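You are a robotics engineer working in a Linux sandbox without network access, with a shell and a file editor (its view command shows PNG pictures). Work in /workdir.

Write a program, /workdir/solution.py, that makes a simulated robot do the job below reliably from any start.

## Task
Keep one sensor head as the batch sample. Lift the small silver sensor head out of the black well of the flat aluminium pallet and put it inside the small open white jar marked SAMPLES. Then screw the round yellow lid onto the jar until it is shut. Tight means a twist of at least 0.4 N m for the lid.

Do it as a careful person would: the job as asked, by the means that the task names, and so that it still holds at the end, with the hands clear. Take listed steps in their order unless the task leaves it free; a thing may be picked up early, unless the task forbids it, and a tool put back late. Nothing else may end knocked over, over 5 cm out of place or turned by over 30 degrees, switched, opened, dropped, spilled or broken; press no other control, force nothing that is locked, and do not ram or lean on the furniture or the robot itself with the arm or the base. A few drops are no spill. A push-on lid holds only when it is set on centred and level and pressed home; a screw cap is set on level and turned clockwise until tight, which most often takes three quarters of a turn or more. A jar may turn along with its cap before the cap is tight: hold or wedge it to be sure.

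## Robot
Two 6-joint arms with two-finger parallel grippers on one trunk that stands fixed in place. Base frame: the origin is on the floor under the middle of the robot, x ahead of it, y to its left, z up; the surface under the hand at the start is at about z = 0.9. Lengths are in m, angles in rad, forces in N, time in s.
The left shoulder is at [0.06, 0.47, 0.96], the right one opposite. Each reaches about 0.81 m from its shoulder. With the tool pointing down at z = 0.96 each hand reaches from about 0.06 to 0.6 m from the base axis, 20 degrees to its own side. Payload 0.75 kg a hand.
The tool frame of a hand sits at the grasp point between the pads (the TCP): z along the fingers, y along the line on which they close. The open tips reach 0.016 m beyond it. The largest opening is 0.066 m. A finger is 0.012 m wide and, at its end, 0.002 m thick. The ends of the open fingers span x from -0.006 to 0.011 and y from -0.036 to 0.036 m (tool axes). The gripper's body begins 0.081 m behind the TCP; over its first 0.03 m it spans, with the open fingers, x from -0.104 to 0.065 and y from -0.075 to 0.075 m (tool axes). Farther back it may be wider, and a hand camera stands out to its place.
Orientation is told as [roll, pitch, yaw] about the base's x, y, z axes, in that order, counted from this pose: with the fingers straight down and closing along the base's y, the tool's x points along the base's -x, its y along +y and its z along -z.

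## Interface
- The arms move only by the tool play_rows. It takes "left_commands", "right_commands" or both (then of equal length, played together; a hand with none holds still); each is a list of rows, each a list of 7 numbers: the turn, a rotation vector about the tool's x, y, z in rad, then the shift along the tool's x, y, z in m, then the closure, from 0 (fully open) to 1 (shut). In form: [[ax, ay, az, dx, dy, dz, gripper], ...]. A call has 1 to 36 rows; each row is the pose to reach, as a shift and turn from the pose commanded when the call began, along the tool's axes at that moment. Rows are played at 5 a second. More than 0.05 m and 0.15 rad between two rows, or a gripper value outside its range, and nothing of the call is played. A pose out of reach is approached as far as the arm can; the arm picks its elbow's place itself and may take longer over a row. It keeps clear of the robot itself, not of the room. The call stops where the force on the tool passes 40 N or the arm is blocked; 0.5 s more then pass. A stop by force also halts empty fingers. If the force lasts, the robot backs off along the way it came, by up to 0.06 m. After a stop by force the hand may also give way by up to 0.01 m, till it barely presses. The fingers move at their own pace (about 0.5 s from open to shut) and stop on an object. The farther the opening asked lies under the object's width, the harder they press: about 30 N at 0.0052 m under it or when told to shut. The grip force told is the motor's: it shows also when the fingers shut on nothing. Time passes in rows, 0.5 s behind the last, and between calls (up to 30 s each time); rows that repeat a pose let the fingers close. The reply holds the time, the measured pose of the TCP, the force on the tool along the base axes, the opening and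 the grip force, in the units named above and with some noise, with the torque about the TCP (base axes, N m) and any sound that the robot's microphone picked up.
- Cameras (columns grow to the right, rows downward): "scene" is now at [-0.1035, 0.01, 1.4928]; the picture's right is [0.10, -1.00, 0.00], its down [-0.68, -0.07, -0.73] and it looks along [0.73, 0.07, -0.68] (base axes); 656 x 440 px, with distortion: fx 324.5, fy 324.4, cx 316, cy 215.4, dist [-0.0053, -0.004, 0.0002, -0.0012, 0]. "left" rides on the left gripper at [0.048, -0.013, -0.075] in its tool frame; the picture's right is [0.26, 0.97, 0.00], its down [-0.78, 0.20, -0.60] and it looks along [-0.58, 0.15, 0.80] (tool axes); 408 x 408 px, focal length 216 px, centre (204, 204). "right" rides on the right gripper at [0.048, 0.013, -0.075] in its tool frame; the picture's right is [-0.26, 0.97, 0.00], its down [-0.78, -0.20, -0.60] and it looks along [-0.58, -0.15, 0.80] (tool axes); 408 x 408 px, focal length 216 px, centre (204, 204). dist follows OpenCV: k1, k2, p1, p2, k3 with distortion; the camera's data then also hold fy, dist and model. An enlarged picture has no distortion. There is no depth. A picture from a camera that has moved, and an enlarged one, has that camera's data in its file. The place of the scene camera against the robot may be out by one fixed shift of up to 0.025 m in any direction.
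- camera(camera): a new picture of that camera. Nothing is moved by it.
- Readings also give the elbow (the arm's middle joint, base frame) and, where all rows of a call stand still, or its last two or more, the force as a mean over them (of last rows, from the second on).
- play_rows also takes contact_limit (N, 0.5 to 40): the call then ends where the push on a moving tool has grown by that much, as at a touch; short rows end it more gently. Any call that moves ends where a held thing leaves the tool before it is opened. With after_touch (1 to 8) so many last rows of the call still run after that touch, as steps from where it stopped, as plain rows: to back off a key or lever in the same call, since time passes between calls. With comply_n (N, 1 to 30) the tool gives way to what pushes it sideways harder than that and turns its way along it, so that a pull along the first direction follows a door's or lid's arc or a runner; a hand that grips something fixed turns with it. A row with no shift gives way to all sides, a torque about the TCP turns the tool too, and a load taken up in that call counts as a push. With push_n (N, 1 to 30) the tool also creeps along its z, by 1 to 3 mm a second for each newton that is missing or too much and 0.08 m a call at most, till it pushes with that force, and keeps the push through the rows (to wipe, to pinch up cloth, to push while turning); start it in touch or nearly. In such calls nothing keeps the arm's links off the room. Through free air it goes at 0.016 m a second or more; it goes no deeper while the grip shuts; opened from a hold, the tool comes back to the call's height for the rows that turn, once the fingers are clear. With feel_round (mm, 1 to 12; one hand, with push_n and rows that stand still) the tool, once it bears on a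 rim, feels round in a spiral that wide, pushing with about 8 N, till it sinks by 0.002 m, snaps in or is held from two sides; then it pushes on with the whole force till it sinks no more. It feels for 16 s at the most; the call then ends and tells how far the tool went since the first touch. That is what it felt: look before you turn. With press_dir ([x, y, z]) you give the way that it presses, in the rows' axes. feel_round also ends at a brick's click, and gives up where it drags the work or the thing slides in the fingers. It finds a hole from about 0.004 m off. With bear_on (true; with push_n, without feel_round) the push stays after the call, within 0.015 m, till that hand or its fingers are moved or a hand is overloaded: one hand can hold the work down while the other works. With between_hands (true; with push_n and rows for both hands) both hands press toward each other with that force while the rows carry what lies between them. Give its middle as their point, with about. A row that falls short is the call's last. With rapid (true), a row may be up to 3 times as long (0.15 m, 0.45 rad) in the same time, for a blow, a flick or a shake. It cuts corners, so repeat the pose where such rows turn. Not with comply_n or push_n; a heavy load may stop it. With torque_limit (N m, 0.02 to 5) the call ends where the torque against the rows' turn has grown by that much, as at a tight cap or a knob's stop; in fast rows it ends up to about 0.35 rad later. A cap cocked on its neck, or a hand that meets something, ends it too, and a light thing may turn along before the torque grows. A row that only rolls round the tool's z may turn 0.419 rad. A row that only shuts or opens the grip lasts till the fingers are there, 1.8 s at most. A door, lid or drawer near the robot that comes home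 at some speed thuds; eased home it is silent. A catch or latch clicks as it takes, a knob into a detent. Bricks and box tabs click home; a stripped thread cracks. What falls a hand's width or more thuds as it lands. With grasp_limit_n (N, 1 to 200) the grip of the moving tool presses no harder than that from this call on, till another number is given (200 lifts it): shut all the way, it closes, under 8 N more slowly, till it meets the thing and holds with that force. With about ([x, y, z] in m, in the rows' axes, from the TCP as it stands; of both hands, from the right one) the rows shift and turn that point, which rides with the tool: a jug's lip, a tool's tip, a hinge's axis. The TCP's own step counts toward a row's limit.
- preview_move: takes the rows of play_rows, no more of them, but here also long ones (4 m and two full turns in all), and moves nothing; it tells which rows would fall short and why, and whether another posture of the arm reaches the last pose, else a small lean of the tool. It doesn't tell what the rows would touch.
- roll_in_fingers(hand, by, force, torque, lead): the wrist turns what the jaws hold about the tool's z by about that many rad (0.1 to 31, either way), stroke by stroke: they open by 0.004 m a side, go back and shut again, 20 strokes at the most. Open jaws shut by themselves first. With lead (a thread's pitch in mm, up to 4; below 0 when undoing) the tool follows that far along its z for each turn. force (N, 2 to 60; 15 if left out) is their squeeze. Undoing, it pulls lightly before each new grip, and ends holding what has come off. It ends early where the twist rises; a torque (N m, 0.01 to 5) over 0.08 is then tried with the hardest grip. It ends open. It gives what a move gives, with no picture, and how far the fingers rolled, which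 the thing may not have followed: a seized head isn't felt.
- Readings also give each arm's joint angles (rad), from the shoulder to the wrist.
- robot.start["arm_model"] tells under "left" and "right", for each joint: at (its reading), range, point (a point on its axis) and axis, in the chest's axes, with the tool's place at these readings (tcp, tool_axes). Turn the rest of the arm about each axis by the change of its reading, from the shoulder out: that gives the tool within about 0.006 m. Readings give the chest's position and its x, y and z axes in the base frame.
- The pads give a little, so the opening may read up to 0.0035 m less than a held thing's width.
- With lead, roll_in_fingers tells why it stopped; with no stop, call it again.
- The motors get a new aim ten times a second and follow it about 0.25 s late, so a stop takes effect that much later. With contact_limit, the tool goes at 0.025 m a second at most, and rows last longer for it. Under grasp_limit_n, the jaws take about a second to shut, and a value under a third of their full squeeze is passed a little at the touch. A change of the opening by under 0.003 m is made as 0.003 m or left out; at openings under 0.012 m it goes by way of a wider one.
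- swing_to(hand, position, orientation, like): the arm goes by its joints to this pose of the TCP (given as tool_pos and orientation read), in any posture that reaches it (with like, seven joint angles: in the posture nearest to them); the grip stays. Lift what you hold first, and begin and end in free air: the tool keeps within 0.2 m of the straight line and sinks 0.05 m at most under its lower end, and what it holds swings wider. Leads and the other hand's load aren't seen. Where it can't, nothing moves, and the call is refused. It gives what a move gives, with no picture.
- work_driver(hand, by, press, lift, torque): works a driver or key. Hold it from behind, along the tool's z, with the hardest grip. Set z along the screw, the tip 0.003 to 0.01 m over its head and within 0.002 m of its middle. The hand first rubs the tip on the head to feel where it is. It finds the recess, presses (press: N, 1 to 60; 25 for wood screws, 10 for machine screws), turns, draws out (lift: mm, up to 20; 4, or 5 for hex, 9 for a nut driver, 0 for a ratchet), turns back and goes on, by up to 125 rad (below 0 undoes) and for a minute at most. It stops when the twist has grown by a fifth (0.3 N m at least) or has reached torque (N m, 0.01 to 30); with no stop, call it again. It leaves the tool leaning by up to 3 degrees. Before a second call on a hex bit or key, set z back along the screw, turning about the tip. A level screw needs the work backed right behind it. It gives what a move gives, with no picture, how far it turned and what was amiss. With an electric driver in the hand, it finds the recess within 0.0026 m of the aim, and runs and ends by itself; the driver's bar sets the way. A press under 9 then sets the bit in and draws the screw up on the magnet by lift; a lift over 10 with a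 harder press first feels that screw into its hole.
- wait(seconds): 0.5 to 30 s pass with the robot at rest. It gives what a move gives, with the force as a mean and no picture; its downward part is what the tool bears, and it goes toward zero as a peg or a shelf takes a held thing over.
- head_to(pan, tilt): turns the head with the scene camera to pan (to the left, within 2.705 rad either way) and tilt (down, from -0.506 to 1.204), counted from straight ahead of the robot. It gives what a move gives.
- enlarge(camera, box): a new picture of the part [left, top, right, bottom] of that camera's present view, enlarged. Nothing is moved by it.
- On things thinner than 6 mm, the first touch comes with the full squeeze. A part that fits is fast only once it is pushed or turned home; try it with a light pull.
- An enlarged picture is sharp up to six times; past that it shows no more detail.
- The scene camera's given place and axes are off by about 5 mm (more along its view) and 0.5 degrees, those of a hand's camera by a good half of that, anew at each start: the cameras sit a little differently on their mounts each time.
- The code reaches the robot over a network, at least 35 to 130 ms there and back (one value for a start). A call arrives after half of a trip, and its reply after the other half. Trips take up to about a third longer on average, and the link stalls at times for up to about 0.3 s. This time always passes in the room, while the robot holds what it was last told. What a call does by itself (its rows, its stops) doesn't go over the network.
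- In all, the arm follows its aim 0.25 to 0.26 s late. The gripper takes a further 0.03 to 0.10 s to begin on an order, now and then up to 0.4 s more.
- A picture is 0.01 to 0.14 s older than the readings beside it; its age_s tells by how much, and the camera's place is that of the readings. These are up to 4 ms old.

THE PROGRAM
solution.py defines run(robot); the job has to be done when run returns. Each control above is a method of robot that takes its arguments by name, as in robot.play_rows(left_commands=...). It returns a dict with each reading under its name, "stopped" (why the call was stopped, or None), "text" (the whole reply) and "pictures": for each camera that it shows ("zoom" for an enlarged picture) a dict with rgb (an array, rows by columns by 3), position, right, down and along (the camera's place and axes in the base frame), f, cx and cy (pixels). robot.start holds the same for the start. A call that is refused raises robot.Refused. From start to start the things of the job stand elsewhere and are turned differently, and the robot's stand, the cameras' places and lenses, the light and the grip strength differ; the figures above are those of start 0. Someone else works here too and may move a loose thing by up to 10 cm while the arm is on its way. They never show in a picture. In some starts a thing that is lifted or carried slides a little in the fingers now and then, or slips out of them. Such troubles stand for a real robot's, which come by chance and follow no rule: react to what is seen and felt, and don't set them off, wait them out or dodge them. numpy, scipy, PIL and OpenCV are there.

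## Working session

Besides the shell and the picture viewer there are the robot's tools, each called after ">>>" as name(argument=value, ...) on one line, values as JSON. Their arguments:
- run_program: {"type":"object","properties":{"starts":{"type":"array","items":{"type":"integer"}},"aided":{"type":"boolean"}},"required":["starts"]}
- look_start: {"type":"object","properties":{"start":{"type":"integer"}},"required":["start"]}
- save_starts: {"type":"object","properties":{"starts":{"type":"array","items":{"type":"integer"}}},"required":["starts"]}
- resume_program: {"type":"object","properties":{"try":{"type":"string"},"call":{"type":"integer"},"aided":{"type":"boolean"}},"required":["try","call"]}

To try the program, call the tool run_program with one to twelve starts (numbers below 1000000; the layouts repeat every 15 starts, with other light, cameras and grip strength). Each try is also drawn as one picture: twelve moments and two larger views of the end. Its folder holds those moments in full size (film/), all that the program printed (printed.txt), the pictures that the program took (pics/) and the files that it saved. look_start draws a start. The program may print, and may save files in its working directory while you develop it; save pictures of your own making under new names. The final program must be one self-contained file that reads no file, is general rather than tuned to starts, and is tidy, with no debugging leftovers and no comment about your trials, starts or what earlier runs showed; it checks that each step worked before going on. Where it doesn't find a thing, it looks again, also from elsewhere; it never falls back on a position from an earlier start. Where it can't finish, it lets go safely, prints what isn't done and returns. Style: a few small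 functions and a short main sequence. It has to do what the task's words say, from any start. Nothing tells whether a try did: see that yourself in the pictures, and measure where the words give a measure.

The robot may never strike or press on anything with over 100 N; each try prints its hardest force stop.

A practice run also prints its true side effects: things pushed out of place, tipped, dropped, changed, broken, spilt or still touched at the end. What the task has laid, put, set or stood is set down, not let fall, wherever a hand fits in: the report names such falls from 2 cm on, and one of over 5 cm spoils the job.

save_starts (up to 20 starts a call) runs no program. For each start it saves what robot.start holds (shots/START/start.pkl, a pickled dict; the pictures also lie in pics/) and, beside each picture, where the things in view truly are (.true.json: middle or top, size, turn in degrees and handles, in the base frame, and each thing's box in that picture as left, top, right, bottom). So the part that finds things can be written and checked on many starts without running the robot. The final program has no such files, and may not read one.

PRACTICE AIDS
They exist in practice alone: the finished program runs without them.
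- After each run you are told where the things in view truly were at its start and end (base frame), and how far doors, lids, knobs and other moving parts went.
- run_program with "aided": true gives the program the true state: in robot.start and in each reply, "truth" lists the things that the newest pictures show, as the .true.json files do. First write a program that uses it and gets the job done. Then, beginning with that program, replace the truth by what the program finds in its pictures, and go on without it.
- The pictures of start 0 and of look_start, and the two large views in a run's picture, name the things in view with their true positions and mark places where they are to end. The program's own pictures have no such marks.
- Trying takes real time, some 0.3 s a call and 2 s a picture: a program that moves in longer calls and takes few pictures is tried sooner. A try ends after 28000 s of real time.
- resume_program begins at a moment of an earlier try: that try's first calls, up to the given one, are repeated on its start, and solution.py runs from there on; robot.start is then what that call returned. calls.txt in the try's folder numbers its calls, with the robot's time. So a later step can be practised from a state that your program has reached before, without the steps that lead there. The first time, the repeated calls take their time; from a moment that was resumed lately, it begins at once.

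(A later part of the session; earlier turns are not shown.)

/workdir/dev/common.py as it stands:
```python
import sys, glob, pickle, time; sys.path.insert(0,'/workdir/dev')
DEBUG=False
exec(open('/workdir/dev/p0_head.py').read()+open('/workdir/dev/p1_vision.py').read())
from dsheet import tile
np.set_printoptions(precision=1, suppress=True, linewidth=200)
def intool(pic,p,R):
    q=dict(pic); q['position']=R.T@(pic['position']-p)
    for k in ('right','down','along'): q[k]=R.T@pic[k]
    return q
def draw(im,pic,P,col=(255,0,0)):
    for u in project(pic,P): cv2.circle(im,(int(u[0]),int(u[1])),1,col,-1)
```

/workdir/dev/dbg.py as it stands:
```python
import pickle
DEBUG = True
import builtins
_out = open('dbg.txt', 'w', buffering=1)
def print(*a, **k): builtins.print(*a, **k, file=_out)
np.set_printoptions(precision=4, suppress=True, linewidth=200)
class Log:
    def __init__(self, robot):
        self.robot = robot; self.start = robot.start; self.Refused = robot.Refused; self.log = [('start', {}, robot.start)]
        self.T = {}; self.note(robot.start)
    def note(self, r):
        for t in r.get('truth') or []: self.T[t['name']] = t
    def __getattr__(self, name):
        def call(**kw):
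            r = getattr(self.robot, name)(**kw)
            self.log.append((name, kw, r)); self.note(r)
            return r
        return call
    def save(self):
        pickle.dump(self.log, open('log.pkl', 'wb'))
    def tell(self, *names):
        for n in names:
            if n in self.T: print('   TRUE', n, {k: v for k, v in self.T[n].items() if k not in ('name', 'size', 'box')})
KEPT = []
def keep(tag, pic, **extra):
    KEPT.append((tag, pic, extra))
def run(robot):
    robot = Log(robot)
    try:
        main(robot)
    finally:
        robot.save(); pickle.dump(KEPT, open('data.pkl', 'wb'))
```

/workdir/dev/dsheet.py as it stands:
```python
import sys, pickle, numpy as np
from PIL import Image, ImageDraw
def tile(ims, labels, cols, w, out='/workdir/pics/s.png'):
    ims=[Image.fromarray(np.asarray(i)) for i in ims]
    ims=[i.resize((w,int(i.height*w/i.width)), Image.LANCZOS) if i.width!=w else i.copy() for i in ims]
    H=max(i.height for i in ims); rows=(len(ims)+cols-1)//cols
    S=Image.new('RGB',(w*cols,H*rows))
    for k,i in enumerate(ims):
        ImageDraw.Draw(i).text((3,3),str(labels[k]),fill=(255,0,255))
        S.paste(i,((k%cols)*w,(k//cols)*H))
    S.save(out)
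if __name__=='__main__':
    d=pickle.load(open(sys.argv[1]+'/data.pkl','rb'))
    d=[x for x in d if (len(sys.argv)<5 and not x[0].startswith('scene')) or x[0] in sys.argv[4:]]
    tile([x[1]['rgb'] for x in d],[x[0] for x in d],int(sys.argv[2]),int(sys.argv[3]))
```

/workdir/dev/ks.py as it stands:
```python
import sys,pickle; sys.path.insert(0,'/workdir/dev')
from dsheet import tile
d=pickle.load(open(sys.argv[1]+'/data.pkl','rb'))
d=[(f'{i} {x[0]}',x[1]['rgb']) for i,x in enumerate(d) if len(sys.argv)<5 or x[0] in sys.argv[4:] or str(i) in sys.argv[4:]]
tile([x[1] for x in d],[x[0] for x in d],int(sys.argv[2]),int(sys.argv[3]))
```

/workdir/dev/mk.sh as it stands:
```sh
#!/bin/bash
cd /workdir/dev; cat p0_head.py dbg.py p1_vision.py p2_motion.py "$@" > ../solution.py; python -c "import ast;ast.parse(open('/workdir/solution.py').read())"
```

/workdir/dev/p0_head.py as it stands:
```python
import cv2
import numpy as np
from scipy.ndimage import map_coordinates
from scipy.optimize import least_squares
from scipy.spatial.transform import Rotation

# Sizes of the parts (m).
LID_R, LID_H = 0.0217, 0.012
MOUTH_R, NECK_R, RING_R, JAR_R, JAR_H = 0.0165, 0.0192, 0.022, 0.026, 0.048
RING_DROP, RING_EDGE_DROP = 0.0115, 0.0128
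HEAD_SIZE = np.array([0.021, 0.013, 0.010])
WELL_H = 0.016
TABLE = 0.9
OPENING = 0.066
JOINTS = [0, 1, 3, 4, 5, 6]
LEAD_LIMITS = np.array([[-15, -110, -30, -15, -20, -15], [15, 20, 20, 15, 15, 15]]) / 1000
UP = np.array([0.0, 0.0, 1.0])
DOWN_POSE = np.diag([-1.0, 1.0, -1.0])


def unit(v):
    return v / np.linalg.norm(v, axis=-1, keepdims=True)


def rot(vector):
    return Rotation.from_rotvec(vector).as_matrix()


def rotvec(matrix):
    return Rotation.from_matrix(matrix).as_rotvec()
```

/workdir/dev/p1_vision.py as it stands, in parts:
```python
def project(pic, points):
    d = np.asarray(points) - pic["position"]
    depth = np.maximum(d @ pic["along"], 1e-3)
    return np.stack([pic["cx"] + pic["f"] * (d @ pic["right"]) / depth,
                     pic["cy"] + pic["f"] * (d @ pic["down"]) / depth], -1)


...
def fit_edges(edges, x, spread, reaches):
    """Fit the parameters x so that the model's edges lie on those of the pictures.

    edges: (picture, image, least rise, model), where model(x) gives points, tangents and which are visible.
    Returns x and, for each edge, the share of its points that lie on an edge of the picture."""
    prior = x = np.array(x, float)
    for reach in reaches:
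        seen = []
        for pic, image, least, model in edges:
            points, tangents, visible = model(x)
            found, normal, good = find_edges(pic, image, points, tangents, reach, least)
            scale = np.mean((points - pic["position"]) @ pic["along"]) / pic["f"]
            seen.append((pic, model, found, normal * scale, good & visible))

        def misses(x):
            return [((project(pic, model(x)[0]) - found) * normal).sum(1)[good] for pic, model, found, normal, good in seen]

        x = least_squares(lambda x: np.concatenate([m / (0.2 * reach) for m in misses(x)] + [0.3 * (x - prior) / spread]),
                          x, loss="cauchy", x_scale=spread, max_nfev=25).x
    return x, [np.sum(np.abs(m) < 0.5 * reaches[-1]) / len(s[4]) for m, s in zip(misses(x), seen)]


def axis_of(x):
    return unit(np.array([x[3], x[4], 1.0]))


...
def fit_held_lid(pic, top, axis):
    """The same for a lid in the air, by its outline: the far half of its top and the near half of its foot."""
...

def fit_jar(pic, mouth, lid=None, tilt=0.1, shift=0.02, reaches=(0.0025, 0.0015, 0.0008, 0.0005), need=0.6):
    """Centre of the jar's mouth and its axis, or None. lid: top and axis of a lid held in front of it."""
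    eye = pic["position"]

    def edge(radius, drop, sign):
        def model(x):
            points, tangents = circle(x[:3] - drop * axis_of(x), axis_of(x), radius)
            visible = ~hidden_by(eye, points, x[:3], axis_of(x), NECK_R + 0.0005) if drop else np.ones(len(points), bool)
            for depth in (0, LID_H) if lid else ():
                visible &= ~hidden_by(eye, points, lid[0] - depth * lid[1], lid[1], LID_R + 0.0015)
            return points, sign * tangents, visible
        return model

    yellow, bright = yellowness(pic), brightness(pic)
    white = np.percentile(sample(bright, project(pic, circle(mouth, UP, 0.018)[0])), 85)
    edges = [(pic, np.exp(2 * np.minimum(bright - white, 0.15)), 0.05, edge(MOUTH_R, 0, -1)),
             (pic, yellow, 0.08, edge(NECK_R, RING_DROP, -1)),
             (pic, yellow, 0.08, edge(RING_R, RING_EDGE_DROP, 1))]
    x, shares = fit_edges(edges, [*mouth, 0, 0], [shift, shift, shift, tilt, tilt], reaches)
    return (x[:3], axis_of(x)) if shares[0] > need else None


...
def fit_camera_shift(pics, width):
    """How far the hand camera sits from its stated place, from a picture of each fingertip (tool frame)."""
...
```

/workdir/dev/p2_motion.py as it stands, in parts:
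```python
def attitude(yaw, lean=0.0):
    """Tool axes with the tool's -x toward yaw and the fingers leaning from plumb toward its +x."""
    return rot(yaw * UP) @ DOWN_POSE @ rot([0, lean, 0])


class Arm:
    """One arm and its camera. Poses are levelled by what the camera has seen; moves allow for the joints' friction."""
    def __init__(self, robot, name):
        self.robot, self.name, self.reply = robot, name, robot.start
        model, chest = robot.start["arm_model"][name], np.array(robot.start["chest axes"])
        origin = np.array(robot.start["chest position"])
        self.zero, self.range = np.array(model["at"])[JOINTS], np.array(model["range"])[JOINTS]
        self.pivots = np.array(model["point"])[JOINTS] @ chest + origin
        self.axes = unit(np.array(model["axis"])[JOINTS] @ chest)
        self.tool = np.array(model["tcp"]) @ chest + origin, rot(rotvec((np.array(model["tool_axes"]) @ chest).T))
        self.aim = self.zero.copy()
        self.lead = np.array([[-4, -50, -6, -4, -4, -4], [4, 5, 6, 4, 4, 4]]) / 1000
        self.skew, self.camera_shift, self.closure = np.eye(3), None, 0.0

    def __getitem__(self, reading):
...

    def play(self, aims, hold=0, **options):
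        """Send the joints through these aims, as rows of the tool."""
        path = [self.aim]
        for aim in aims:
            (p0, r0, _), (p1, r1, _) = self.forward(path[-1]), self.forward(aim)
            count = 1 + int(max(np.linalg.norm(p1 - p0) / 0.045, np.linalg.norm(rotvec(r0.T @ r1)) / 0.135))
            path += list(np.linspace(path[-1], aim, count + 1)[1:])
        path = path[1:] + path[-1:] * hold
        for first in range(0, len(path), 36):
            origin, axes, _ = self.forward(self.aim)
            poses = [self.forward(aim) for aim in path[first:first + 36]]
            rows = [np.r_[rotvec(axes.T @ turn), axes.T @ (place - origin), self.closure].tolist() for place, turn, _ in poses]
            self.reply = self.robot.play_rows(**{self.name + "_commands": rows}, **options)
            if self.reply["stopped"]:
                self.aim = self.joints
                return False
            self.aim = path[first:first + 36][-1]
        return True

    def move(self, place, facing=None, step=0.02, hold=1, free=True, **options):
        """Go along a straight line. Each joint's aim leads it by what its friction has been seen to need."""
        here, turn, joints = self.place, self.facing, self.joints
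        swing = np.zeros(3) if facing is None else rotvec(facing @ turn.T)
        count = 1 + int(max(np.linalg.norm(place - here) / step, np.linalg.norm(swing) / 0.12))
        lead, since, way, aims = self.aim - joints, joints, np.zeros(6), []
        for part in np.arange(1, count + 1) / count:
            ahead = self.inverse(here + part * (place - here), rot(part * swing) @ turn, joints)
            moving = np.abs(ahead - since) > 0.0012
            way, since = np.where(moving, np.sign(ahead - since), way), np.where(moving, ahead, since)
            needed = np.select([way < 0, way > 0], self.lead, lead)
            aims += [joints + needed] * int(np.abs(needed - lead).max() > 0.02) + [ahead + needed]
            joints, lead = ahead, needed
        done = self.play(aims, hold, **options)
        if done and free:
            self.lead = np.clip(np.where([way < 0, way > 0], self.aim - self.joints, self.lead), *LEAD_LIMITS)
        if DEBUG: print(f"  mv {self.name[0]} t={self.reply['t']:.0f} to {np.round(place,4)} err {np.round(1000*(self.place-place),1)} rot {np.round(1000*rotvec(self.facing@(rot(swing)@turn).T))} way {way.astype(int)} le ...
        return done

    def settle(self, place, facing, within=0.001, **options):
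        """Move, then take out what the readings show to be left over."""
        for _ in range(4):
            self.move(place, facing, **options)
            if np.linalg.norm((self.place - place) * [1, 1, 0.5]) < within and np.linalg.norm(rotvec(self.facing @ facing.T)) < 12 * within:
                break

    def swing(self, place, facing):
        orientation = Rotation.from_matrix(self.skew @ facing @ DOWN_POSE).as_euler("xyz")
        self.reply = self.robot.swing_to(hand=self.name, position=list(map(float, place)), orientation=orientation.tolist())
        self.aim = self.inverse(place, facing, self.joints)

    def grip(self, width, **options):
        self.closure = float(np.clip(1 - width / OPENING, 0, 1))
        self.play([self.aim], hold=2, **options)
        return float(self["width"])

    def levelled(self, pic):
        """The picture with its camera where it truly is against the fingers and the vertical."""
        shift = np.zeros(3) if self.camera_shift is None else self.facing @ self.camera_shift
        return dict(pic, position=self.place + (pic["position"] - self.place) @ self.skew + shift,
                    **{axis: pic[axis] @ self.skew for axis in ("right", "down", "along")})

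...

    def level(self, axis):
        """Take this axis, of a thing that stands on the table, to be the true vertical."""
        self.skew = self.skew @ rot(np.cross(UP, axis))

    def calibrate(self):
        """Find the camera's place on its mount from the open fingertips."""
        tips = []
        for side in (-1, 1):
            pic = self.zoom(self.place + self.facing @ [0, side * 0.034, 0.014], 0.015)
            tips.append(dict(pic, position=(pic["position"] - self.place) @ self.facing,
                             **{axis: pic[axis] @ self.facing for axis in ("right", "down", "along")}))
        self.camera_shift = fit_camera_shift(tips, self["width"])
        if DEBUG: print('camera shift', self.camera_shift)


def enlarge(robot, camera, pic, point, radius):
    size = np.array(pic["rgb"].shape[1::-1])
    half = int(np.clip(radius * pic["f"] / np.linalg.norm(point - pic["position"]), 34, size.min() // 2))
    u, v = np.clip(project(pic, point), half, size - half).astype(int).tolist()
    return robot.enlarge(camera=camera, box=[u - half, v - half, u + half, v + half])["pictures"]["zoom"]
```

```bash
cd /workdir; cat > dev/x2.py <<'EOF'
def main(robot):
    def rep(r, tag):
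        R = Rotation.from_euler('xyz', r['left_orientation']).as_matrix() @ DOWN_POSE
        print(tag, r['t'], r['left_tool_pos'], 'F', r['left_force'], 'M', r['left_moment'], 'Mz %.3f' % (R[:, 2] @ r['left_moment']), 'q6', r['left_joint angles'][6], r['left_width'], r['stopped'], r.get('sound'))
        keep(tag, robot.camera(camera='left')['pictures']['left']); 
        print('      ', [(robot.T[n]['centre'], robot.T[n]['yaw'], robot.T[n]['tilt']) for n in ('lid', 'sample jar')])
    rep(robot.play_rows(left_commands=[[0, 0, 0, 0, 0, -0.004 * i, 1] for i in range(1, 4)]), 'ease')
    rep(robot.play_rows(left_commands=[[0, 0, 0, 0, 0, 0, 0.1]] * 3), 'open')
    rep(robot.play_rows(left_commands=[[0, 0, -0.4 * i, 0, 0, 0, 0.1] for i in range(1, 10)]), 'back')
    rep(robot.play_rows(left_commands=[[0, 0, 0, 0, 0, 0, 1]] * 3), 'shut')
    for k in range(11):
        rows = [[0, 0, 0.06 * i, 0, 0, 0, 1] for i in range(1, 6)]
        r = robot.play_rows(left_commands=rows, push_n=30 if k > 0 else 10)
        rep(r, f'k{k}')
    print(r['text'])
EOF
dev/mk.sh x2.py; tail -2 runs/010_start2/calls.txt | cut -c1-200
```

```text
72 55.6 s play_rows
73 55.7 s camera
```

>>> resume_program(try="010_start2", call=73, aided=true)

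```text
start 2: the program ran to its end; ended at 81 s after 30 calls; force stops 2, the hardest at 40 N; side effects: sample jar is still touched; sample jar/cap is still touched; picture: runs/011_start2/film.png
truly, at the start (base frame, m): sensor head middle [0.47, -0.04, 0.921], turned -90.0 degrees; sample jar middle [0.321, 0.133, 0.924], turned -148.0 degrees; lid middle [0.41, 0.2, 0.906], turned -90.0 degrees; red emergency stop button middle [0.548, 0.345, 0.965], slid to 0.0 (shut 0.0, open 0.006); blue reset button middle [0.553, 0.425, 0.95], slid to -0.0 (shut 0.0, open 0.003); main switch middle [0.607, 0.335, 0.954], turned to 90.0 degrees (shut 0.0, open 90.0); black camera button middle [0.553, 0.475, 0.95], slid to -0.0 (shut 0.0, open 0.003); conveyor switch middle [0.607, 0.395, 0.954], turned to 0.0 degrees (shut 0.0, open 70.0); transfer switch middle [0.607, 0.455, 0.954], turned to 0.0 degrees (shut 0.0, open 70.0); white gauge button middle [0.553, 0.525, 0.95], slid to -0.0 (shut 0.0, open 0.003); glue dose dial middle [0.607, 0.515, 0.954], turned to 55.0 degrees (shut 0.0, open 110.0); conveyor pallet middle [0.47, -0.04, 0.912], turned -90.0 degrees
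truly, at the end (base frame, m): sensor head middle [0.47, -0.04, 0.921], turned -90.0 degrees; sample jar middle [0.335, 0.097, 0.925], turned 72.0 degrees; lid middle [0.335, 0.099, 0.947], turned -117.0 degrees; conveyor pallet middle [0.47, -0.04, 0.912], turned -90.0 degrees; top right drawer middle [0.427, 0.032, 0.748], slid to 0.0 (shut 0.0, open 0.36); red emergency stop button middle [0.548, 0.345, 0.965], slid to 0.0 (shut 0.0, open 0.006); main switch middle [0.607, 0.335, 0.954], turned to 90.0 degrees (shut 0.0, open 90.0); curing drawer middle [0.71, 0.135, 0.927], slid to 0.0 (shut 0.0, open 0.115); middle right drawer middle [0.42, 0.032, 0.583], slid to 0.0 (shut 0.0, open 0.36); blue reset button middle [0.553, 0.425, 0.95], slid to -0.0 (shut 0.0, open 0.003); cure time dial middle [0.72, 0.18, 1.019], turned to 0.0 degrees (shut 0.0, open 110.0); conveyor switch middle [0.607, 0.395, 0.954], turned to 0.0 degrees (shut 0.0, open 70.0); black camera button middle [0.553, 0.475, 0.95], slid to -0.0 (shut 0.0, open 0.003); transfer switch middle [0.607, 0.455, 0.954], turned to 0.0 degrees (shut 0.0, open 70.0)
truly, parts that move: red emergency stop button slides from 0 (shut) to 6 (open) mm: 0 at the start, 0 to 0 on the way, 0 at the end; blue reset button slides from 0 (shut) to 3 (open) mm: -0 at the start, -0 to -0 on the way, -0 at the end; main switch turns from 0 (shut) to 90 (open) degrees: 90 at the start, 90 to 90 on the way, 90 at the end; black camera button slides from 0 (shut) to 3 (open) mm: -0 at the start, -0 to -0 on the way, -0 at the end; conveyor switch turns from 0 (shut) to 70 (open) degrees: 0 at the start, 0 to 0 on the way, 0 at the end; transfer switch turns from 0 (shut) to 70 (open) degrees: 0 at the start, 0 to 0 on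 the way, 0 at the end; white gauge button slides from 0 (shut) to 3 (open) mm: -0 at the start, -0 to -0 on the way, -0 at the end; glue dose dial turns from 0 (shut) to 110 (open) degrees: 55 at the start, 55 to 55 on the way, 55 at the end
```

```bash
cd /workdir; d=$(ls -d runs/* | tail -1); cat $d/dbg.txt | cut -c1-320 | grep -v '^right\|^chest\|^head'
```

```text
ease 56.9 [0.3272, 0.1405, 0.9558] F [-7.3, 9.4, 0.8] M [-0.41, -0.11, 0.06] Mz -0.080 q6 -2.653 0.0428 None None
       [([0.316, 0.133, 0.946], 63.0, 0), ([0.316, 0.133, 0.924], -165.0, 0)]
open 58.3 [0.3267, 0.1408, 0.9539] F [-4.5, 6.1, -0.1] M [-0.26, -0.16, 0.02] Mz -0.041 q6 -2.658 0.0597 None None
       [([0.316, 0.133, 0.946], 62.0, 0), ([0.316, 0.133, 0.924], -166.0, 0)]
back 60.8 [0.3267, 0.1415, 0.9528] F [-4.3, 6.9, 0.0] M [-0.11, 0.03, -0.02] Mz 0.021 q6 0.927 0.0597 None None
       [([0.316, 0.133, 0.946], 62.0, 0), ([0.316, 0.133, 0.924], -166.0, 0)]
shut 62.2 [0.3268, 0.1414, 0.9528] F [-3.8, 5.7, 0.8] M [-0.07, 0.07, -0.02] Mz 0.026 q6 0.935 0.0425 None None
       [([0.316, 0.133, 0.946], 61.0, 0), ([0.316, 0.133, 0.924], -166.0, 0)]
k0 63.9 [0.3277, 0.1405, 0.9521] F [5.4, -7.2, 17.1] M [0.39, 0.28, 0.13] Mz -0.092 q6 0.648 0.0425 None None
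       [([0.317, 0.133, 0.946], 45.0, 1), ([0.317, 0.132, 0.924], -169.0, 1)]
k1 65.5 [0.3287, 0.1388, 0.9509] F [2.7, -6.6, 34.8] M [0.11, 0.29, 0.18] Mz -0.157 q6 0.344 0.0425 None None
       [([0.318, 0.131, 0.946], 27.0, 1), ([0.318, 0.131, 0.924], -170.0, 1)]
k2 67.2 [0.3296, 0.1374, 0.9488] F [-0.8, -1.2, 33.3] M [-0.33, 0.31, 0.2] Mz -0.203 q6 0.049 0.0425 None None
       [([0.319, 0.13, 0.946], 10.0, 1), ([0.319, 0.13, 0.924], -172.0, 1)]
k3 69.3 [0.3307, 0.1358, 0.9471] F [-2.7, 3.9, 0.4] M [-0.3, -0.28, -0.08] Mz 0.051 q6 -0.248 0.0425 stopped in row 5 (left hand): the force on the tool passed its limit at 40 N (the readings are from after the stop); the commanded pose is now the measured one None
       [([0.321, 0.129, 0.946], -7.0, 0), ([0.321, 0.129, 0.924], -178.0, 0)]
k4 71.0 [0.3347, 0.1303, 0.9457] F [0.9, -3.9, 27.2] M [-0.12, 0.48, 0.26] Mz -0.277 q6 -0.529 0.0425 None None
       [([0.326, 0.124, 0.946], -23.0, 0), ([0.326, 0.124, 0.924], 166.0, 0)]
k5 72.8 [0.3366, 0.1258, 0.9451] F [3.4, -9.2, 33.7] M [-0.16, 0.64, 0.26] Mz -0.301 q6 -0.829 0.0428 None None
       [([0.328, 0.119, 0.946], -40.0, 2), ([0.329, 0.119, 0.924], 149.0, 2)]
k6 74.5 [0.3363, 0.1244, 0.9444] F [-2.4, 2.3, 1.1] M [-0.21, -0.1, -0.08] Mz 0.061 q6 -1.042 0.0432 stopped in row 5 (left hand): the force on the tool passed its limit at 40 N (the readings are from after the stop); the commanded pose is now the measured one None
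       [([0.328, 0.117, 0.946], -50.0, 2), ([0.329, 0.117, 0.925], 139.0, 2)]
k7 76.1 [0.3397, 0.1158, 0.9449] F [-1.0, -4.8, 33.2] M [0.43, 0.95, 0.16] Mz -0.194 q6 -1.319 0.043 None None
       [([0.332, 0.108, 0.947], -66.0, 7), ([0.334, 0.107, 0.926], 123.0, 7)]
k8 77.7 [0.3404, 0.1115, 0.9448] F [-0.2, -7.1, 36.0] M [0.38, 0.74, 0.22] Mz -0.250 q6 -1.618 0.043 None None
       [([0.333, 0.104, 0.948], -84.0, 9), ([0.336, 0.102, 0.926], 105.0, 9)]
k9 79.4 [0.3418, 0.11, 0.9441] F [-3.8, -0.5, 26.3] M [-0.01, 0.47, 0.24] Mz -0.298 q6 -1.92 0.0437 None None
       [([0.335, 0.102, 0.947], -103.0, 8), ([0.336, 0.099, 0.926], 86.0, 8)]
k10 81.0 [0.3425, 0.108, 0.942] F [-8.3, 2.8, 33.5] M [-0.13, -0.09, 0.21] Mz -0.214 q6 -2.217 0.0447 None None
       [([0.335, 0.099, 0.947], -117.0, 5), ([0.335, 0.097, 0.925], 72.0, 5)]
t: 81.0
left_tool_pos: [0.3425, 0.108, 0.942]
left_orientation: [0.138, 0.168, 3.126]
left_force: [-8.3, 2.8, 33.5]
left_moment: [-0.13, -0.09, 0.21]
left_width: 0.0447
left_grasp_force: 27.0
left_joint angles: [0.929, 0.257, 0.0, 1.648, -0.056, 1.026, -2.217]
left_elbow: [0.14, 0.363, 1.2348]
left joints allow a turn about the tool's z of: [0.698, -5.236]
stops so far: 2, the hardest at 40 N
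```

```bash
cd /workdir; python dev/ks.py runs/009_start2 4 340 jar; cp pics/s.png pics/a.png; python dev/ks.py runs/011_start2 4 340 open k1 k4 k8; python -c "
from PIL import Image
a=Image.open('/workdir/pics/a.png');b=Image.open('/workdir/pics/s.png');S=Image.new('RGB',(a.width,a.height+b.height));S.paste(a,(0,0));S.paste(b,(0,a.height));S.save('/workdir/pics/s.png')"
```

```text
(no output)
```

View /workdir/pics/s.png

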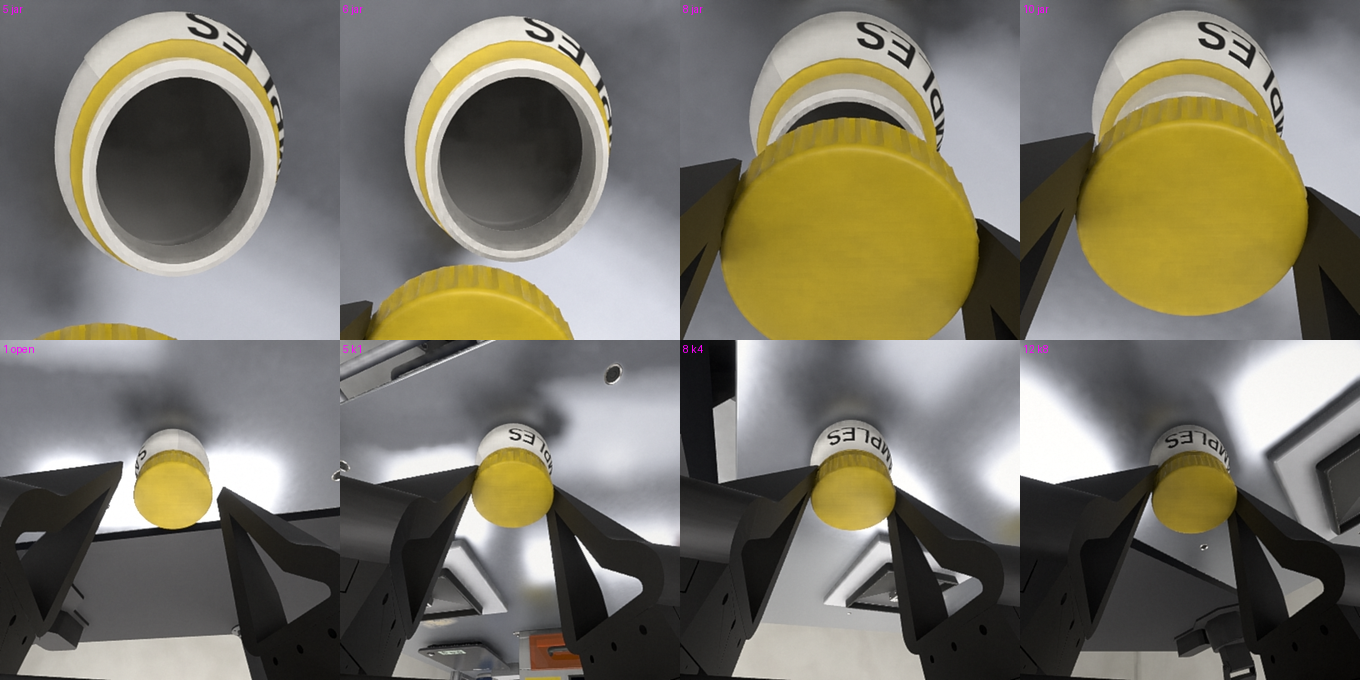

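```bash
cd /workdir; python - <<'EOF'
s=open('dev/p1_vision.py').read()
# shares are counted among the visible points
s=s.replace("""            seen.append((pic, model, found, normal * scale, good & visible))
""","""            seen.append((pic, model, found, normal * scale, good & visible))
""")
s=s.replace('''def fit_jar(pic, mouth, lid=None, tilt=0.1, shift=0.02, reaches=(0.0025, 0.0015, 0.0008, 0.0005), need=0.6):
    """Centre of the jar's mouth and its axis, or None. lid: top and axis of a lid held in front of it."""
    eye = pic["position"]
''','''def fit_jar(pic, mouth, lid=None):
    """Centre of the jar's mouth and its axis, or None. With a held lid (top, axis) in front, only its xy is sought."""
    eye = pic["position"]
''')
s=s.replace('''    x, shares = fit_edges(edges, [*mouth, 0, 0], [shift, shift, shift, tilt, tilt], reaches)
    return (x[:3], axis_of(x)) if shares[0] > need else None
''','''    spread = [0.005, 0.005, 0.0001, 1e-4, 1e-4] if lid else [0.02, 0.02, 0.02, 0.1, 0.1]
    x, shares = fit_edges(edges, [*mouth, 0, 0], spread, (0.0025, 0.0015, 0.0008, 0.0005))
    if DEBUG: print('jar shares', np.round(shares, 2))
    return (x[:3], axis_of(x)) if (shares[2] > 0.15 if lid else shares[0] > 0.6) else None
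''')
open('dev/p1_vision.py','w').write(s)
EOF
cat > dev/an9.py <<'EOF'
from common import *
DEBUG=True
d=pickle.load(open('/workdir/runs/009_start2/data.pkl','rb'))
for i in (8,10):
    tag,pic,e=d[i]
    for dz in (-0.002,0,0.002):
      for dx in (0,0.002):
        r=fit_jar(pic,e['near']+[dx,-dx,dz],e['lid'])
        print(i,dz,dx,1000*(r[0]-e['lid'][0]),1000*r[1])
EOF
cd dev; python an9.py | paste - -
```

```text
8 -0.002 0 [  1.8   0.1 -42.4] [  -0.    0. 1000.]	8 -0.002 0.002 [  1.8   0.1 -42.5] [  -0.    0. 1000.]
8 0 0 [  1.8   0.1 -42.4] [  -0.1    0.  1000. ]	8 0 0.002 [  1.8   0.1 -42.4] [  -0.1    0.  1000. ]
8 0.002 0 [  1.8   0.1 -42.4] [  -0.    0. 1000.]	8 0.002 0.002 [  1.8   0.1 -42.4] [  -0.1    0.  1000. ]
10 -0.002 0 [  1.2  -0.6 -25.7] [  -0.    0. 1000.]	10 -0.002 0.002 [  1.2  -0.6 -25.6] [  -0.    0. 1000.]
10 0 0 [  1.1  -0.6 -25.5] [  -0.    0. 1000.]	10 0 0.002 [  1.1  -0.6 -25.5] [  -0.    0. 1000.]
10 0.002 0 [  1.1  -0.6 -25.3] [  -0.    0. 1000.]	10 0.002 0.002 [  1.1  -0.6 -25.3] [  -0.    0. 1000.]
```

```bash
cd /workdir; cat dev/an7.py | head -30; cat dev/an8.py
```

```text
from common import *
ims=[];lab=[];out=[]
for run in sorted(glob.glob('runs/006_*')):
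    d=pickle.load(open(run+'/data.pkl','rb'))
    for full,x in zip(d,d[1:]):
        if x[0] in('jarL','jarR'):
            true=np.array(x[5]['sample jar']['centre'])+[0,0,0.024]
            c=spot_jar(full[1],true,0.05,(-0.012,-0.006,0,0.006,0.012))
            f=None if c is None else fit_jar(x[1],c)
            if f is None: continue
            pic=x[1]; eye=pic['position']
            if x[0]=='jarR':
                im=pic['rgb'].copy(); draw(im,pic,circle(f[0],f[1],MOUTH_R,30)[0]); u=project(pic,f[0]).astype(int)
                ims.append(im[max(u[1]-100,0):u[1]+100,max(u[0]-100,0):u[0]+100]); lab.append(run[-7:]); continue
            def edge(i,j,sign,hid):
                def model(x):
                    r=MOUTH_R if i is None else x[i]; dr=0 if j is None else x[j]
                    P,T=circle(x[:3]-dr*axis_of(x),axis_of(x),r,180)
                    return P,sign*T,(~hidden_by(eye,P,x[:3],axis_of(x),NECK_R+.0005) if hid else True)
                return model
            y=yellowness(pic)
            E=[(pic,brightness(pic),.06,edge(None,None,-1,0)),(pic,y,.08,edge(5,6,-1,1)),(pic,y,.08,edge(7,8,1,1))]
            x,sh=fit_edges(E,[*f[0],*f[1][:2],.0193,.011,.021,.013],[.02]*3+[.1,.1]+[.005]*4,(.002,.001,.0005,.0004))
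            print(run[-7:],np.round(x[5:]*1000,2).tolist(),np.degrees(x[3:5]),np.round(sh,2).tolist())
tile(ims,lab,5,300)
from common import *
import common
common.DEBUG=True
for run in sorted(glob.glob('runs/006_*'))[:3]:
    d=pickle.load(open(run+'/data.pkl','rb')); s=run[-7:]
    for full,x in zip(d,d[1:]):
        if x[0]=='head':
            true=np.array(x[5]['sensor head']['centre'])+[0,0,0.005]
            c=spot_head(full[1],true,0.1); print((c-true)*1000)
            f=None if c is None else outline_head(x[1],c)
```

```bash
cd /workdir; python - <<'EOF'
s=open('dev/p1_vision.py').read()
s=s.replace('''def fit_jar(pic, mouth, lid=None):
    """Centre of the jar's mouth and its axis, or None. With a held lid (top, axis) in front, only its xy is sought."""
''','''def fit_jar(pic, mouth, partly=False, lid=None):
    """Centre of the jar's mouth and its axis, or None. partly: it is half hidden, perhaps by a lid (top, axis)."""
''')
s=s.replace("if lid else [0.02","if partly else [0.02").replace("(shares[2] > 0.15 if lid else","(shares[2] > 0.15 if partly else")
s=s.replace("[0.005, 0.005, 0.0001, 1e-4, 1e-4]","[0.005, 0.005, 0.001, 1e-4, 1e-4]")
open('dev/p1_vision.py','w').write(s)
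s=open('dev/p2_motion.py').read()
s=s.replace('''        self.skew, self.camera_shift, self.closure = np.eye(3), None, 0.0
''','''        self.skew, self.closure, self.calibrated = np.eye(3), 0.0, False
        self.mount = in_frame(robot.start["pictures"][name], self.place, self.facing)
''')
a=s.index("    def levelled(self, pic):"); b=s.index("    def level(self, axis):")
s=s[:a]+'''    def mounted(self, pic):
        """The picture with its camera where it truly is against the fingers and the vertical."""
        return dict(pic, position=self.place + self.facing @ self.mount["position"],
                    **{axis: pic[axis] @ self.skew for axis in CAMERA_AXES})

    def look(self):
        """A whole picture, with the fingers painted out."""
        pic = self.mounted(self.robot.camera(camera=self.name)["pictures"][self.name])
        pic["rgb"] = pic["rgb"].copy()
        for side in (-1, 1):
            corners = (FINGER + [0, self["width"] / 2, 0]) * [1, side, 1]
            cv2.fillConvexPoly(pic["rgb"], cv2.convexHull(project(self.mount, corners).astype(np.int32)), (255, 255, 255))
        if DEBUG: keep('look', pic)
        return pic

    def zoom(self, point, radius):
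        """An enlarged picture of what lies round this point."""
        pic = self.mounted(enlarge(self.robot, self.name, self.mount, (point - self.place) @ self.facing, radius))
        if DEBUG: keep('zoom', pic, near=point, place=self.place, facing=self.facing, width=self['width'], arm=self.name, truth=dict(self.robot.T))
        return pic

'''+s[b:]
a=s.index("    def calibrate(self):"); b=s.index("def enlarge(")
s=s[:a]+'''    def calibrate(self):
        """Find the camera's place on its mount from the open fingertips, which need a light ground behind them."""
        tips = [self.zoom(self.place + self.facing @ [0, side * 0.034, 0.014], 0.015) for side in (-1, 1)]
        shift = fit_camera_shift([in_frame(pic, self.place, self.facing) for pic in tips], self["width"])
        if DEBUG: print('camera shift', shift)
        if shift is not None:
            self.mount["position"], self.calibrated = self.mount["position"] + shift, True


def in_frame(pic, origin, axes):
    return dict(pic, position=(pic["position"] - origin) @ axes, **{axis: pic[axis] @ axes for axis in CAMERA_AXES})


'''+s[b:]
s=s.replace('''    def play(self, aims''','''    def overreach(self, place, facing):
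        """How far this pose lies beyond the reach in which the arm can be steered well, measured level."""
        wrist = place - WRIST * self.skew @ facing[:, 2] - self.shoulder
        return np.linalg.norm(wrist[..., :2], axis=-1) - np.sqrt(STRETCH ** 2 - wrist[..., 2] ** 2)

    def within_reach(self, place, facing):
        outward = unit((place - WRIST * self.skew @ facing[:, 2] - self.shoulder) * [1, 1, 0])
        return place - max(0, self.overreach(place, facing) - 0.015) * outward

    def heading(self, place):
        """The direction from the shoulder to this place."""
        return np.arctan2(*(place - self.shoulder)[1::-1])

    def play(self, aims''')
s=s.replace("        self.aim = self.zero.copy()\n","        self.shoulder, self.aim = self.pivots[1], self.zero\n")
s=s.replace('''        swing = np.zeros(3) if facing is None else rotvec(facing @ turn.T)
''','''        place, swing = self.within_reach(place, facing), rotvec(facing @ turn.T)
''').replace("def move(self, place, facing=None,","def move(self, place, facing,")
s=s.replace('''        for _ in range(4):
            self.move(place, facing, **options)
''','''        place = self.within_reach(place, facing)
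        for _ in range(4):
            self.move(place, facing, **options)
''')
s=s.replace('''    def swing(self, place, facing):
''','''    def lower(self, place, facing, give=0.003):
        """Go down to place in short steps. Stops, and tells so, when the tool stays behind by more than give."""
        for height in np.linspace(self.place[2], place[2], 2 + int(abs(self.place[2] - place[2]) / 0.003))[1:]:
            self.move(np.r_[place[:2], height], facing, free=False)
            if self.place[2] - height > give:
                return True
        return False

    def roll(self, angle, **options):
        """Turn the last joint alone; clockwise from behind is positive."""
        return self.play([self.aim - [0, 0, 0, 0, 0, angle]], hold=1, **options)

    def swing(self, place, facing):
        place = self.within_reach(np.array(place), facing)
''')
open('dev/p2_motion.py','w').write(s)
s=open('dev/p0_head.py').read()
s=s.replace("JOINTS = [","""WRIST, STRETCH = 0.2, 0.57
FINGER = np.array([[0.011, -0.002, 0.018], [-0.004, -0.002, 0.018], [0.011, 0.005, 0.018], [-0.03, -0.002, -0.06], [0.032, 0.05, -0.055], [-0.03, 0.05, -0.06]])
CAMERA_AXES = ("right", "down", "along")
PARKED = {"left": [0.28, 0.36, 1.13], "right": [0.28, -0.38, 1.13]}
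JOINTS = [""")
open('dev/p0_head.py','w').write(s)
EOF
cat > dev/p3_task.py <<'EOF'
class Trouble(Exception):
    """A step hasn't worked; it may be tried again."""


def check(condition, complaint):
    if not condition:
        raise Trouble(complaint)


THINGS = {"lid": (spot_lid, fit_lid, 0.035, LID_H), "jar": (spot_jar, fit_jar, 0.04, JAR_H),
          "head": (spot_head, outline_head, 0.03, WELL_H + HEAD_SIZE[2])}


class Cell:
    """The two arms and what is known of the things."""

    def __init__(self, robot):
        self.robot, self.left, self.right = robot, Arm(robot, "left"), Arm(robot, "right")
        self.tops, self.pallet, self.jar_moved = {}, None, np.zeros(3)

    def park(self, arm):
        if np.linalg.norm(arm.place - PARKED[arm.name]) > 0.04:
            if arm.place[2] < 1.02:
                arm.move(np.r_[arm.place[:2], 1.03], arm.facing)
            arm.swing(PARKED[arm.name], DOWN_POSE)

    def survey(self, thing):
        spot, _, _, height = THINGS[thing]
        self.park(self.left)
        self.park(self.right)
        self.robot.head_to(pan=0, tilt=0.85)
        scene = self.robot.camera(camera="scene")["pictures"]["scene"]
        for y in (-0.13, 0.13) if thing == "head" else (0.13, -0.13):
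            middle = np.array([0.42, y, TABLE + height])
            pic = enlarge(self.robot, "scene", scene, middle, 0.22)
            if DEBUG: keep('scene', pic)
            top = spot(pic, middle, 0.17)
            if top is not None:
                self.tops[thing] = top
                if DEBUG: print('survey', thing, top)
                return
        raise Trouble(f"the {thing} can't be found")

    def where(self, thing):
        if thing not in self.tops:
            self.survey(thing)
        return self.tops[thing]

    def sight(self, arm, thing, search=False):
        """The middle of the thing's top and its axis, by this arm's camera."""
        spot, fit, radius, _ = THINGS[thing]
        near = self.tops.pop(thing)
        found = None if search else fit(arm.zoom(near, radius), near)
        if found is None:
            near = spot(arm.look(), near, 0.12, (0,) if thing == "head" else (-0.02, -0.01, 0, 0.01, 0.02))
            found = None if near is None else fit(arm.zoom(near, radius), near)
        check(found is not None, f"the {thing} isn't where it was")
        top, axis = found
        if thing != "head":
            arm.level(axis)
            top = arm.place + rot(np.cross(axis, UP)) @ (top - arm.place)
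        self.tops[thing] = top
        if DEBUG: print('sight', arm.name, thing, top, 'axis', axis, 'rel', top - arm.place)
        return top, axis

    def visit(self, arm, thing, facing):
        """Bring the arm over the thing and find it from there."""
        hover = self.where(thing) + 0.09 * UP - 0.03 * facing[:, 0] * [1, 1, 0]
        self.park(self.left if arm is self.right else self.right)
        if np.linalg.norm(arm.place - hover) > 0.15 and arm.place[2] > 1.05:
            arm.swing(hover + 0.03 * UP, facing)
        arm.move(np.r_[arm.place[:2], max(hover[2], arm.place[2])], arm.facing)
        arm.move(hover, facing)
        for step in ([0.04, 0, 0], [0, 0.04, 0], [-0.04, 0, 0], [0, -0.04, 0]):
            if not arm.calibrated:
                arm.calibrate()
            if not arm.calibrated:
                arm.move(hover + step, facing)
        return self.sight(arm, thing, search=True)

    def close_in(self, arm, thing, facing, pinch):
        """Bring this point of the tool just over the thing, looking again on the way down."""
        top = self.tops[thing]
        for gap in (0.04, 0.014, 0.014, 0.014):
            arm.settle(top + gap * UP - facing @ pinch, facing, within=gap / 14, step=0.01)
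            before, top = top, self.sight(arm, thing)[0]
            check(np.linalg.norm((top - before)[:2]) < 0.02, f"the {thing} has moved")
            if gap < 0.02 and np.linalg.norm((top - before)[:2]) < 0.002:
                break
        return top


def leaning(arm, place, lean=0.6):
    """A hand that leans back toward its shoulder, with its camera on top."""
    return attitude(arm.heading(place) + np.pi, lean)


def take_head(cell):
    arm = cell.right
    arm.grip(OPENING)
    mouth, _ = cell.visit(arm, "jar", leaning(arm, cell.where("jar")))
    cell.tops["head"] = np.r_[cell.where("head")[:2], mouth[2] - JAR_H + THINGS["head"][3]]
    top, length = cell.visit(arm, "head", attitude(-np.pi / 2, 0.5))
    length = length * np.sign(length @ (arm.shoulder - top))
    facing = attitude(np.arctan2(length[1], length[0]), 0.5)
    arm.grip(0.036)
    top = cell.close_in(arm, "head", facing, HEAD_PINCH)
    arm.lower(top - 0.010 * UP - facing @ HEAD_PINCH, facing)
    width = arm.grip(0)
    arm.move(arm.place + 0.06 * UP, facing, step=0.01)
    check(0.008 < arm["width"] < 0.023, "the sensor head isn't in the fingers")


def drop_head(cell):
    arm = cell.right
    facing = leaning(arm, cell.where("jar"), 0.5)
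    mouth, _ = cell.visit(arm, "jar", facing)
    aside = -0.025 * facing[:, 0] * [1, 1, 0]
    arm.settle(mouth + 0.025 * UP + aside - facing @ HEAD_PINCH, facing, within=0.002, step=0.01)
    mouth, _ = cell.sight(arm, "jar")
    arm.settle(mouth + 0.014 * UP - facing @ HEAD_PINCH, facing, step=0.01)
    seen = fit_jar(arm.zoom(mouth, 0.04), mouth, partly=True)
    if DEBUG: print('partly', seen, mouth)
    arm.lower(mouth - 0.004 * UP - facing @ HEAD_PINCH, facing)
    if DEBUG: arm.zoom(mouth, 0.04); arm.look(); cell.robot.tell('sensor head', 'sample jar')
    arm.grip(arm["width"] + 0.005)
    arm.move(arm.place + 0.04 * UP, facing, step=0.01)
    arm.grip(OPENING)
    cell.sight(arm, "jar")
    if DEBUG: arm.look(); cell.robot.tell('sensor head', 'sample jar')


def take_lid(cell):
    arm = cell.left
    arm.grip(OPENING)
    heading = arm.heading(cell.where("lid"))
    away = cell.where("lid") - cell.where("jar")
    facing = attitude(heading + (np.arctan2(away[1], away[0]) - heading + 0.3) % np.pi - 0.3)
    cell.visit(arm, "lid", facing)
    top = cell.close_in(arm, "lid", facing, LID_PINCH)
    arm.settle(top - 0.005 * UP - facing @ LID_PINCH, facing, step=0.005)
    arm.grip(0)
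    arm.move(arm.place + 0.07 * UP, facing, step=0.01)
    check(0.039 < arm["width"] < 0.047, "the lid isn't in the fingers")


def held_lid(arm):
    near = arm.place + arm.facing @ [0, 0, 0.007]
    found = fit_held_lid(arm.zoom(near, 0.035), near, -arm.facing[:, 2])
    check(found is not None, "the lid isn't in the fingers")
    if DEBUG: print('held', (found[0] - arm.place) @ arm.facing, found[1] @ arm.facing)
    return found


def seat_lid(cell):
    arm = cell.left
    facing = attitude(arm.heading(cell.where("jar")) + 2.8)
    mouth, _ = cell.visit(arm, "jar", facing)
    arm.settle(mouth + 0.04 * UP - 0.035 * facing[:, 0], facing, within=0.002, step=0.01)
    mouth, _ = cell.sight(arm, "jar")
    foot = (held_lid(arm)[0] - arm.place) @ arm.facing + [0, 0, LID_H]
    for gap in (0.012, 0.005, 0.004, 0.004):
        arm.settle(mouth + gap * UP - facing @ foot, facing, within=0.0008, step=0.01)
        lid = arm.place + arm.facing @ (foot - [0, 0, LID_H]), -arm.facing[:, 2]
        seen = fit_jar(arm.zoom(mouth, 0.04), mouth, partly=True, lid=lid)
        check(seen is not None, "the jar has moved")
        mouth = seen[0]
        if DEBUG: print('off', lid[0] - mouth)
        if gap < 0.01 and np.linalg.norm((lid[0] - mouth)[:2]) < 0.0009:
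            break
    arm.lower(mouth - 0.013 * UP - facing @ foot, facing, give=0.008)
    sunk = mouth[2] - (arm.place + arm.facing @ foot)[2]
    if DEBUG: print('sunk', sunk); arm.look(); cell.robot.tell('lid', 'sample jar')
    check(sunk > 0.004, "the lid doesn't go onto the neck")
    arm.roll(2.3)
    if DEBUG: arm.look(); cell.robot.tell('lid', 'sample jar')
    arm.move(arm.place + 0.001 * UP, arm.facing, free=False)
    arm.grip(0.056)
    arm.roll(-2.3)
    arm.grip(0)
    arm.move(arm.place - 0.005 * UP, arm.facing, free=False)
    arm.roll(2.3)
    if DEBUG: arm.look(); cell.robot.tell('lid', 'sample jar')


def tighten_lid(cell):
    left, right = cell.left, cell.right
    upright = left.facing
    foot = left.place - 0.0595 * UP
    toward = unit((2 * unit(foot - right.shoulder) + unit(left.shoulder - foot)) * [1, 1, 0])
    tilt = rot(TILT * np.cross(UP, toward))
    raised = foot + (JAR_R * np.sin(TILT) + 0.004) * UP
    left.move(left.place + 0.005 * UP, upright, step=0.005)
    left.settle(raised + tilt @ (0.0595 * UP), tilt @ upright, within=0.002)
    if DEBUG: left.look(); cell.robot.tell('lid', 'sample jar')
    facing = attitude(np.arctan2(-toward[1], -toward[0]), 0.7)
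    waist = raised + tilt @ (0.014 * UP)
    right.swing(waist - 0.12 * facing[:, 2] + 0.02 * UP, facing)
    right.settle(waist - 0.07 * facing[:, 2], facing, within=0.003)
    right.look(); right.zoom(waist + tilt @ (0.02 * UP), 0.05)
    right.settle(waist - 0.045 * facing[:, 2], facing, within=0.003)
    right.look(); right.zoom(waist + tilt @ (0.02 * UP), 0.05)
    if DEBUG: print('waist', waist, 'tilt', tilt @ UP); cell.robot.tell('lid', 'sample jar')


HEAD_PINCH, LID_PINCH, TILT = np.array([0.003, 0, 0.012]), np.array([0.0005, 0, 0.012]), 0.49


def main(robot):
    cell = Cell(robot)
    for thing in THINGS:
        cell.where(thing)
    for step in (take_head, drop_head, take_lid, seat_lid, tighten_lid):
        print('==', step.__name__, len(robot.log) - 1)
        step(cell)
EOF
dev/mk.sh p3_task.py
```

```text
(no output)
```

>>> run_program(starts=[7], aided=true)

```text
start 7: the program crashed; ended at 9 s after 13 calls; force stops 0; side effects: none; picture: runs/012_start7/film.png
truly, at the start (base frame, m): sensor head middle [0.47, -0.09, 0.921], turned -90.0 degrees; sample jar middle [0.329, 0.076, 0.924], turned 95.0 degrees; lid middle [0.41, 0.15, 0.906], turned -90.0 degrees; conveyor pallet middle [0.47, -0.09, 0.912], turned -90.0 degrees; red emergency stop button middle [0.548, 0.295, 0.965], slid to 0.0 (shut 0.0, open 0.006); top right drawer middle [0.427, -0.018, 0.748], slid to 0.0 (shut 0.0, open 0.36); main switch middle [0.607, 0.285, 0.954], turned to 90.0 degrees (shut 0.0, open 90.0); blue reset button middle [0.553, 0.375, 0.95], slid to -0.0 (shut 0.0, open 0.003)
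truly, at the end (base frame, m): sensor head middle [0.47, -0.09, 0.921], turned -90.0 degrees; sample jar middle [0.329, 0.076, 0.924], turned 95.0 degrees; red emergency stop button middle [0.548, 0.295, 0.965], slid to 0.0 (shut 0.0, open 0.006); lid middle [0.41, 0.15, 0.906], turned -90.0 degrees; blue reset button middle [0.553, 0.375, 0.95], slid to -0.0 (shut 0.0, open 0.003); black camera button middle [0.553, 0.425, 0.95], slid to -0.0 (shut 0.0, open 0.003); white gauge button middle [0.553, 0.475, 0.95], slid to -0.0 (shut 0.0, open 0.003); conveyor switch middle [0.607, 0.345, 0.954], turned to 0.0 degrees (shut 0.0, open 70.0); transfer switch middle [0.607, 0.405, 0.954], turned to 0.0 degrees (shut 0.0, open 70.0); main switch middle [0.607, 0.285, 0.954], turned to 90.0 degrees (shut 0.0, open 90.0); glue dose dial middle [0.607, 0.465, 0.954], turned to 55.0 degrees (shut 0.0, open 110.0); conveyor pallet middle [0.47, -0.09, 0.912], turned -90.0 degrees; barrel end cap middle [0.325, 0.183, 0.738], turned -90.0 degrees; glue barrel middle [0.384, 0.183, 0.737], turned -90.0 degrees
truly, parts that move: red emergency stop button slides from 0 (shut) to 6 (open) mm: 0 at the start, 0 to 0 on the way, 0 at the end; top right drawer slides from 0 (shut) to 360 (open) mm: 0 at the start, 0 to 0 on the way, 0 at the end; main switch turns from 0 (shut) to 90 (open) degrees: 90 at the start, 90 to 90 on the way, 90 at the end; blue reset button slides from 0 (shut) to 3 (open) mm: -0 at the start, -0 to -0 on the way, -0 at the end; black camera button slides from 0 (shut) to 3 (open) mm: -0 at the start, -0 to -0 on the way, -0 at the end; white gauge button slides from 0 (shut) to 3 (open) mm: -0 at the start, -0 to -0 on the way, -0 at the end; green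 glue button slides from 0 (shut) to 3 (open) mm: -0 at the start, -0 to -0 on the way, -0 at the end; conveyor switch turns from 0 (shut) to 70 (open) degrees: 0 at the start, 0 to 0 on the way, 0 at the end
Traceback (most recent call last):
  File "solution.py", line 66, in run
    main(robot)
    ~~~~^^^^^^^
  File "solution.py", line 714, in main
    step(cell)
    ~~~~^^^^^^
  File "solution.py", line 600, in take_head
    mouth, _ = cell.visit(arm, "jar", leaning(arm, cell.where("jar")))
               ~~~~~~~~~~^^^^^^^^^^^^^^^^^^^^^^^^^^^^^^^^^^^^^^^^^^^^^
  File "solution.py", line 570, in visit
    arm.swing(hover + 0.03 * UP, facing)
    ~~~~~~~~~^^^^^^^^^^^^^^^^^^^^^^^^^^^
  File "solution.py", line 447, in swing
    self.reply = self.robot.swing_to(hand=self.name, position=list(map(float, place)), orientation=orientation.tolist())
                 ~~~~~~~~~~~~~~~~~~~^^^^^^^^^^^^^^^^^^^^^^^^^^^^^^^^^^^^^^^^^^^^^^^^^^^^^^^^^^^^^^^^^^^^^^^^^^^^^^^^^^^^
  File "solution.py", line 51, in call
    r = getattr(self.robot, name)(**kw)
Refused: it found no way there; nothing moved
```

```bash
cd /workdir; d=$(ls -d runs/* | tail -1); cat $d/dbg.txt | cut -c1-190 | sed 's/  */ /g' | head -120
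```

```text
lid score 0.8621454
survey lid [0.41 0.139 0.912]
jar score 1.0
survey jar [0.332 0.066 0.948]
head score 0.9488411
survey head [ 0.468 -0.098 0.926]
== take_head 11
```

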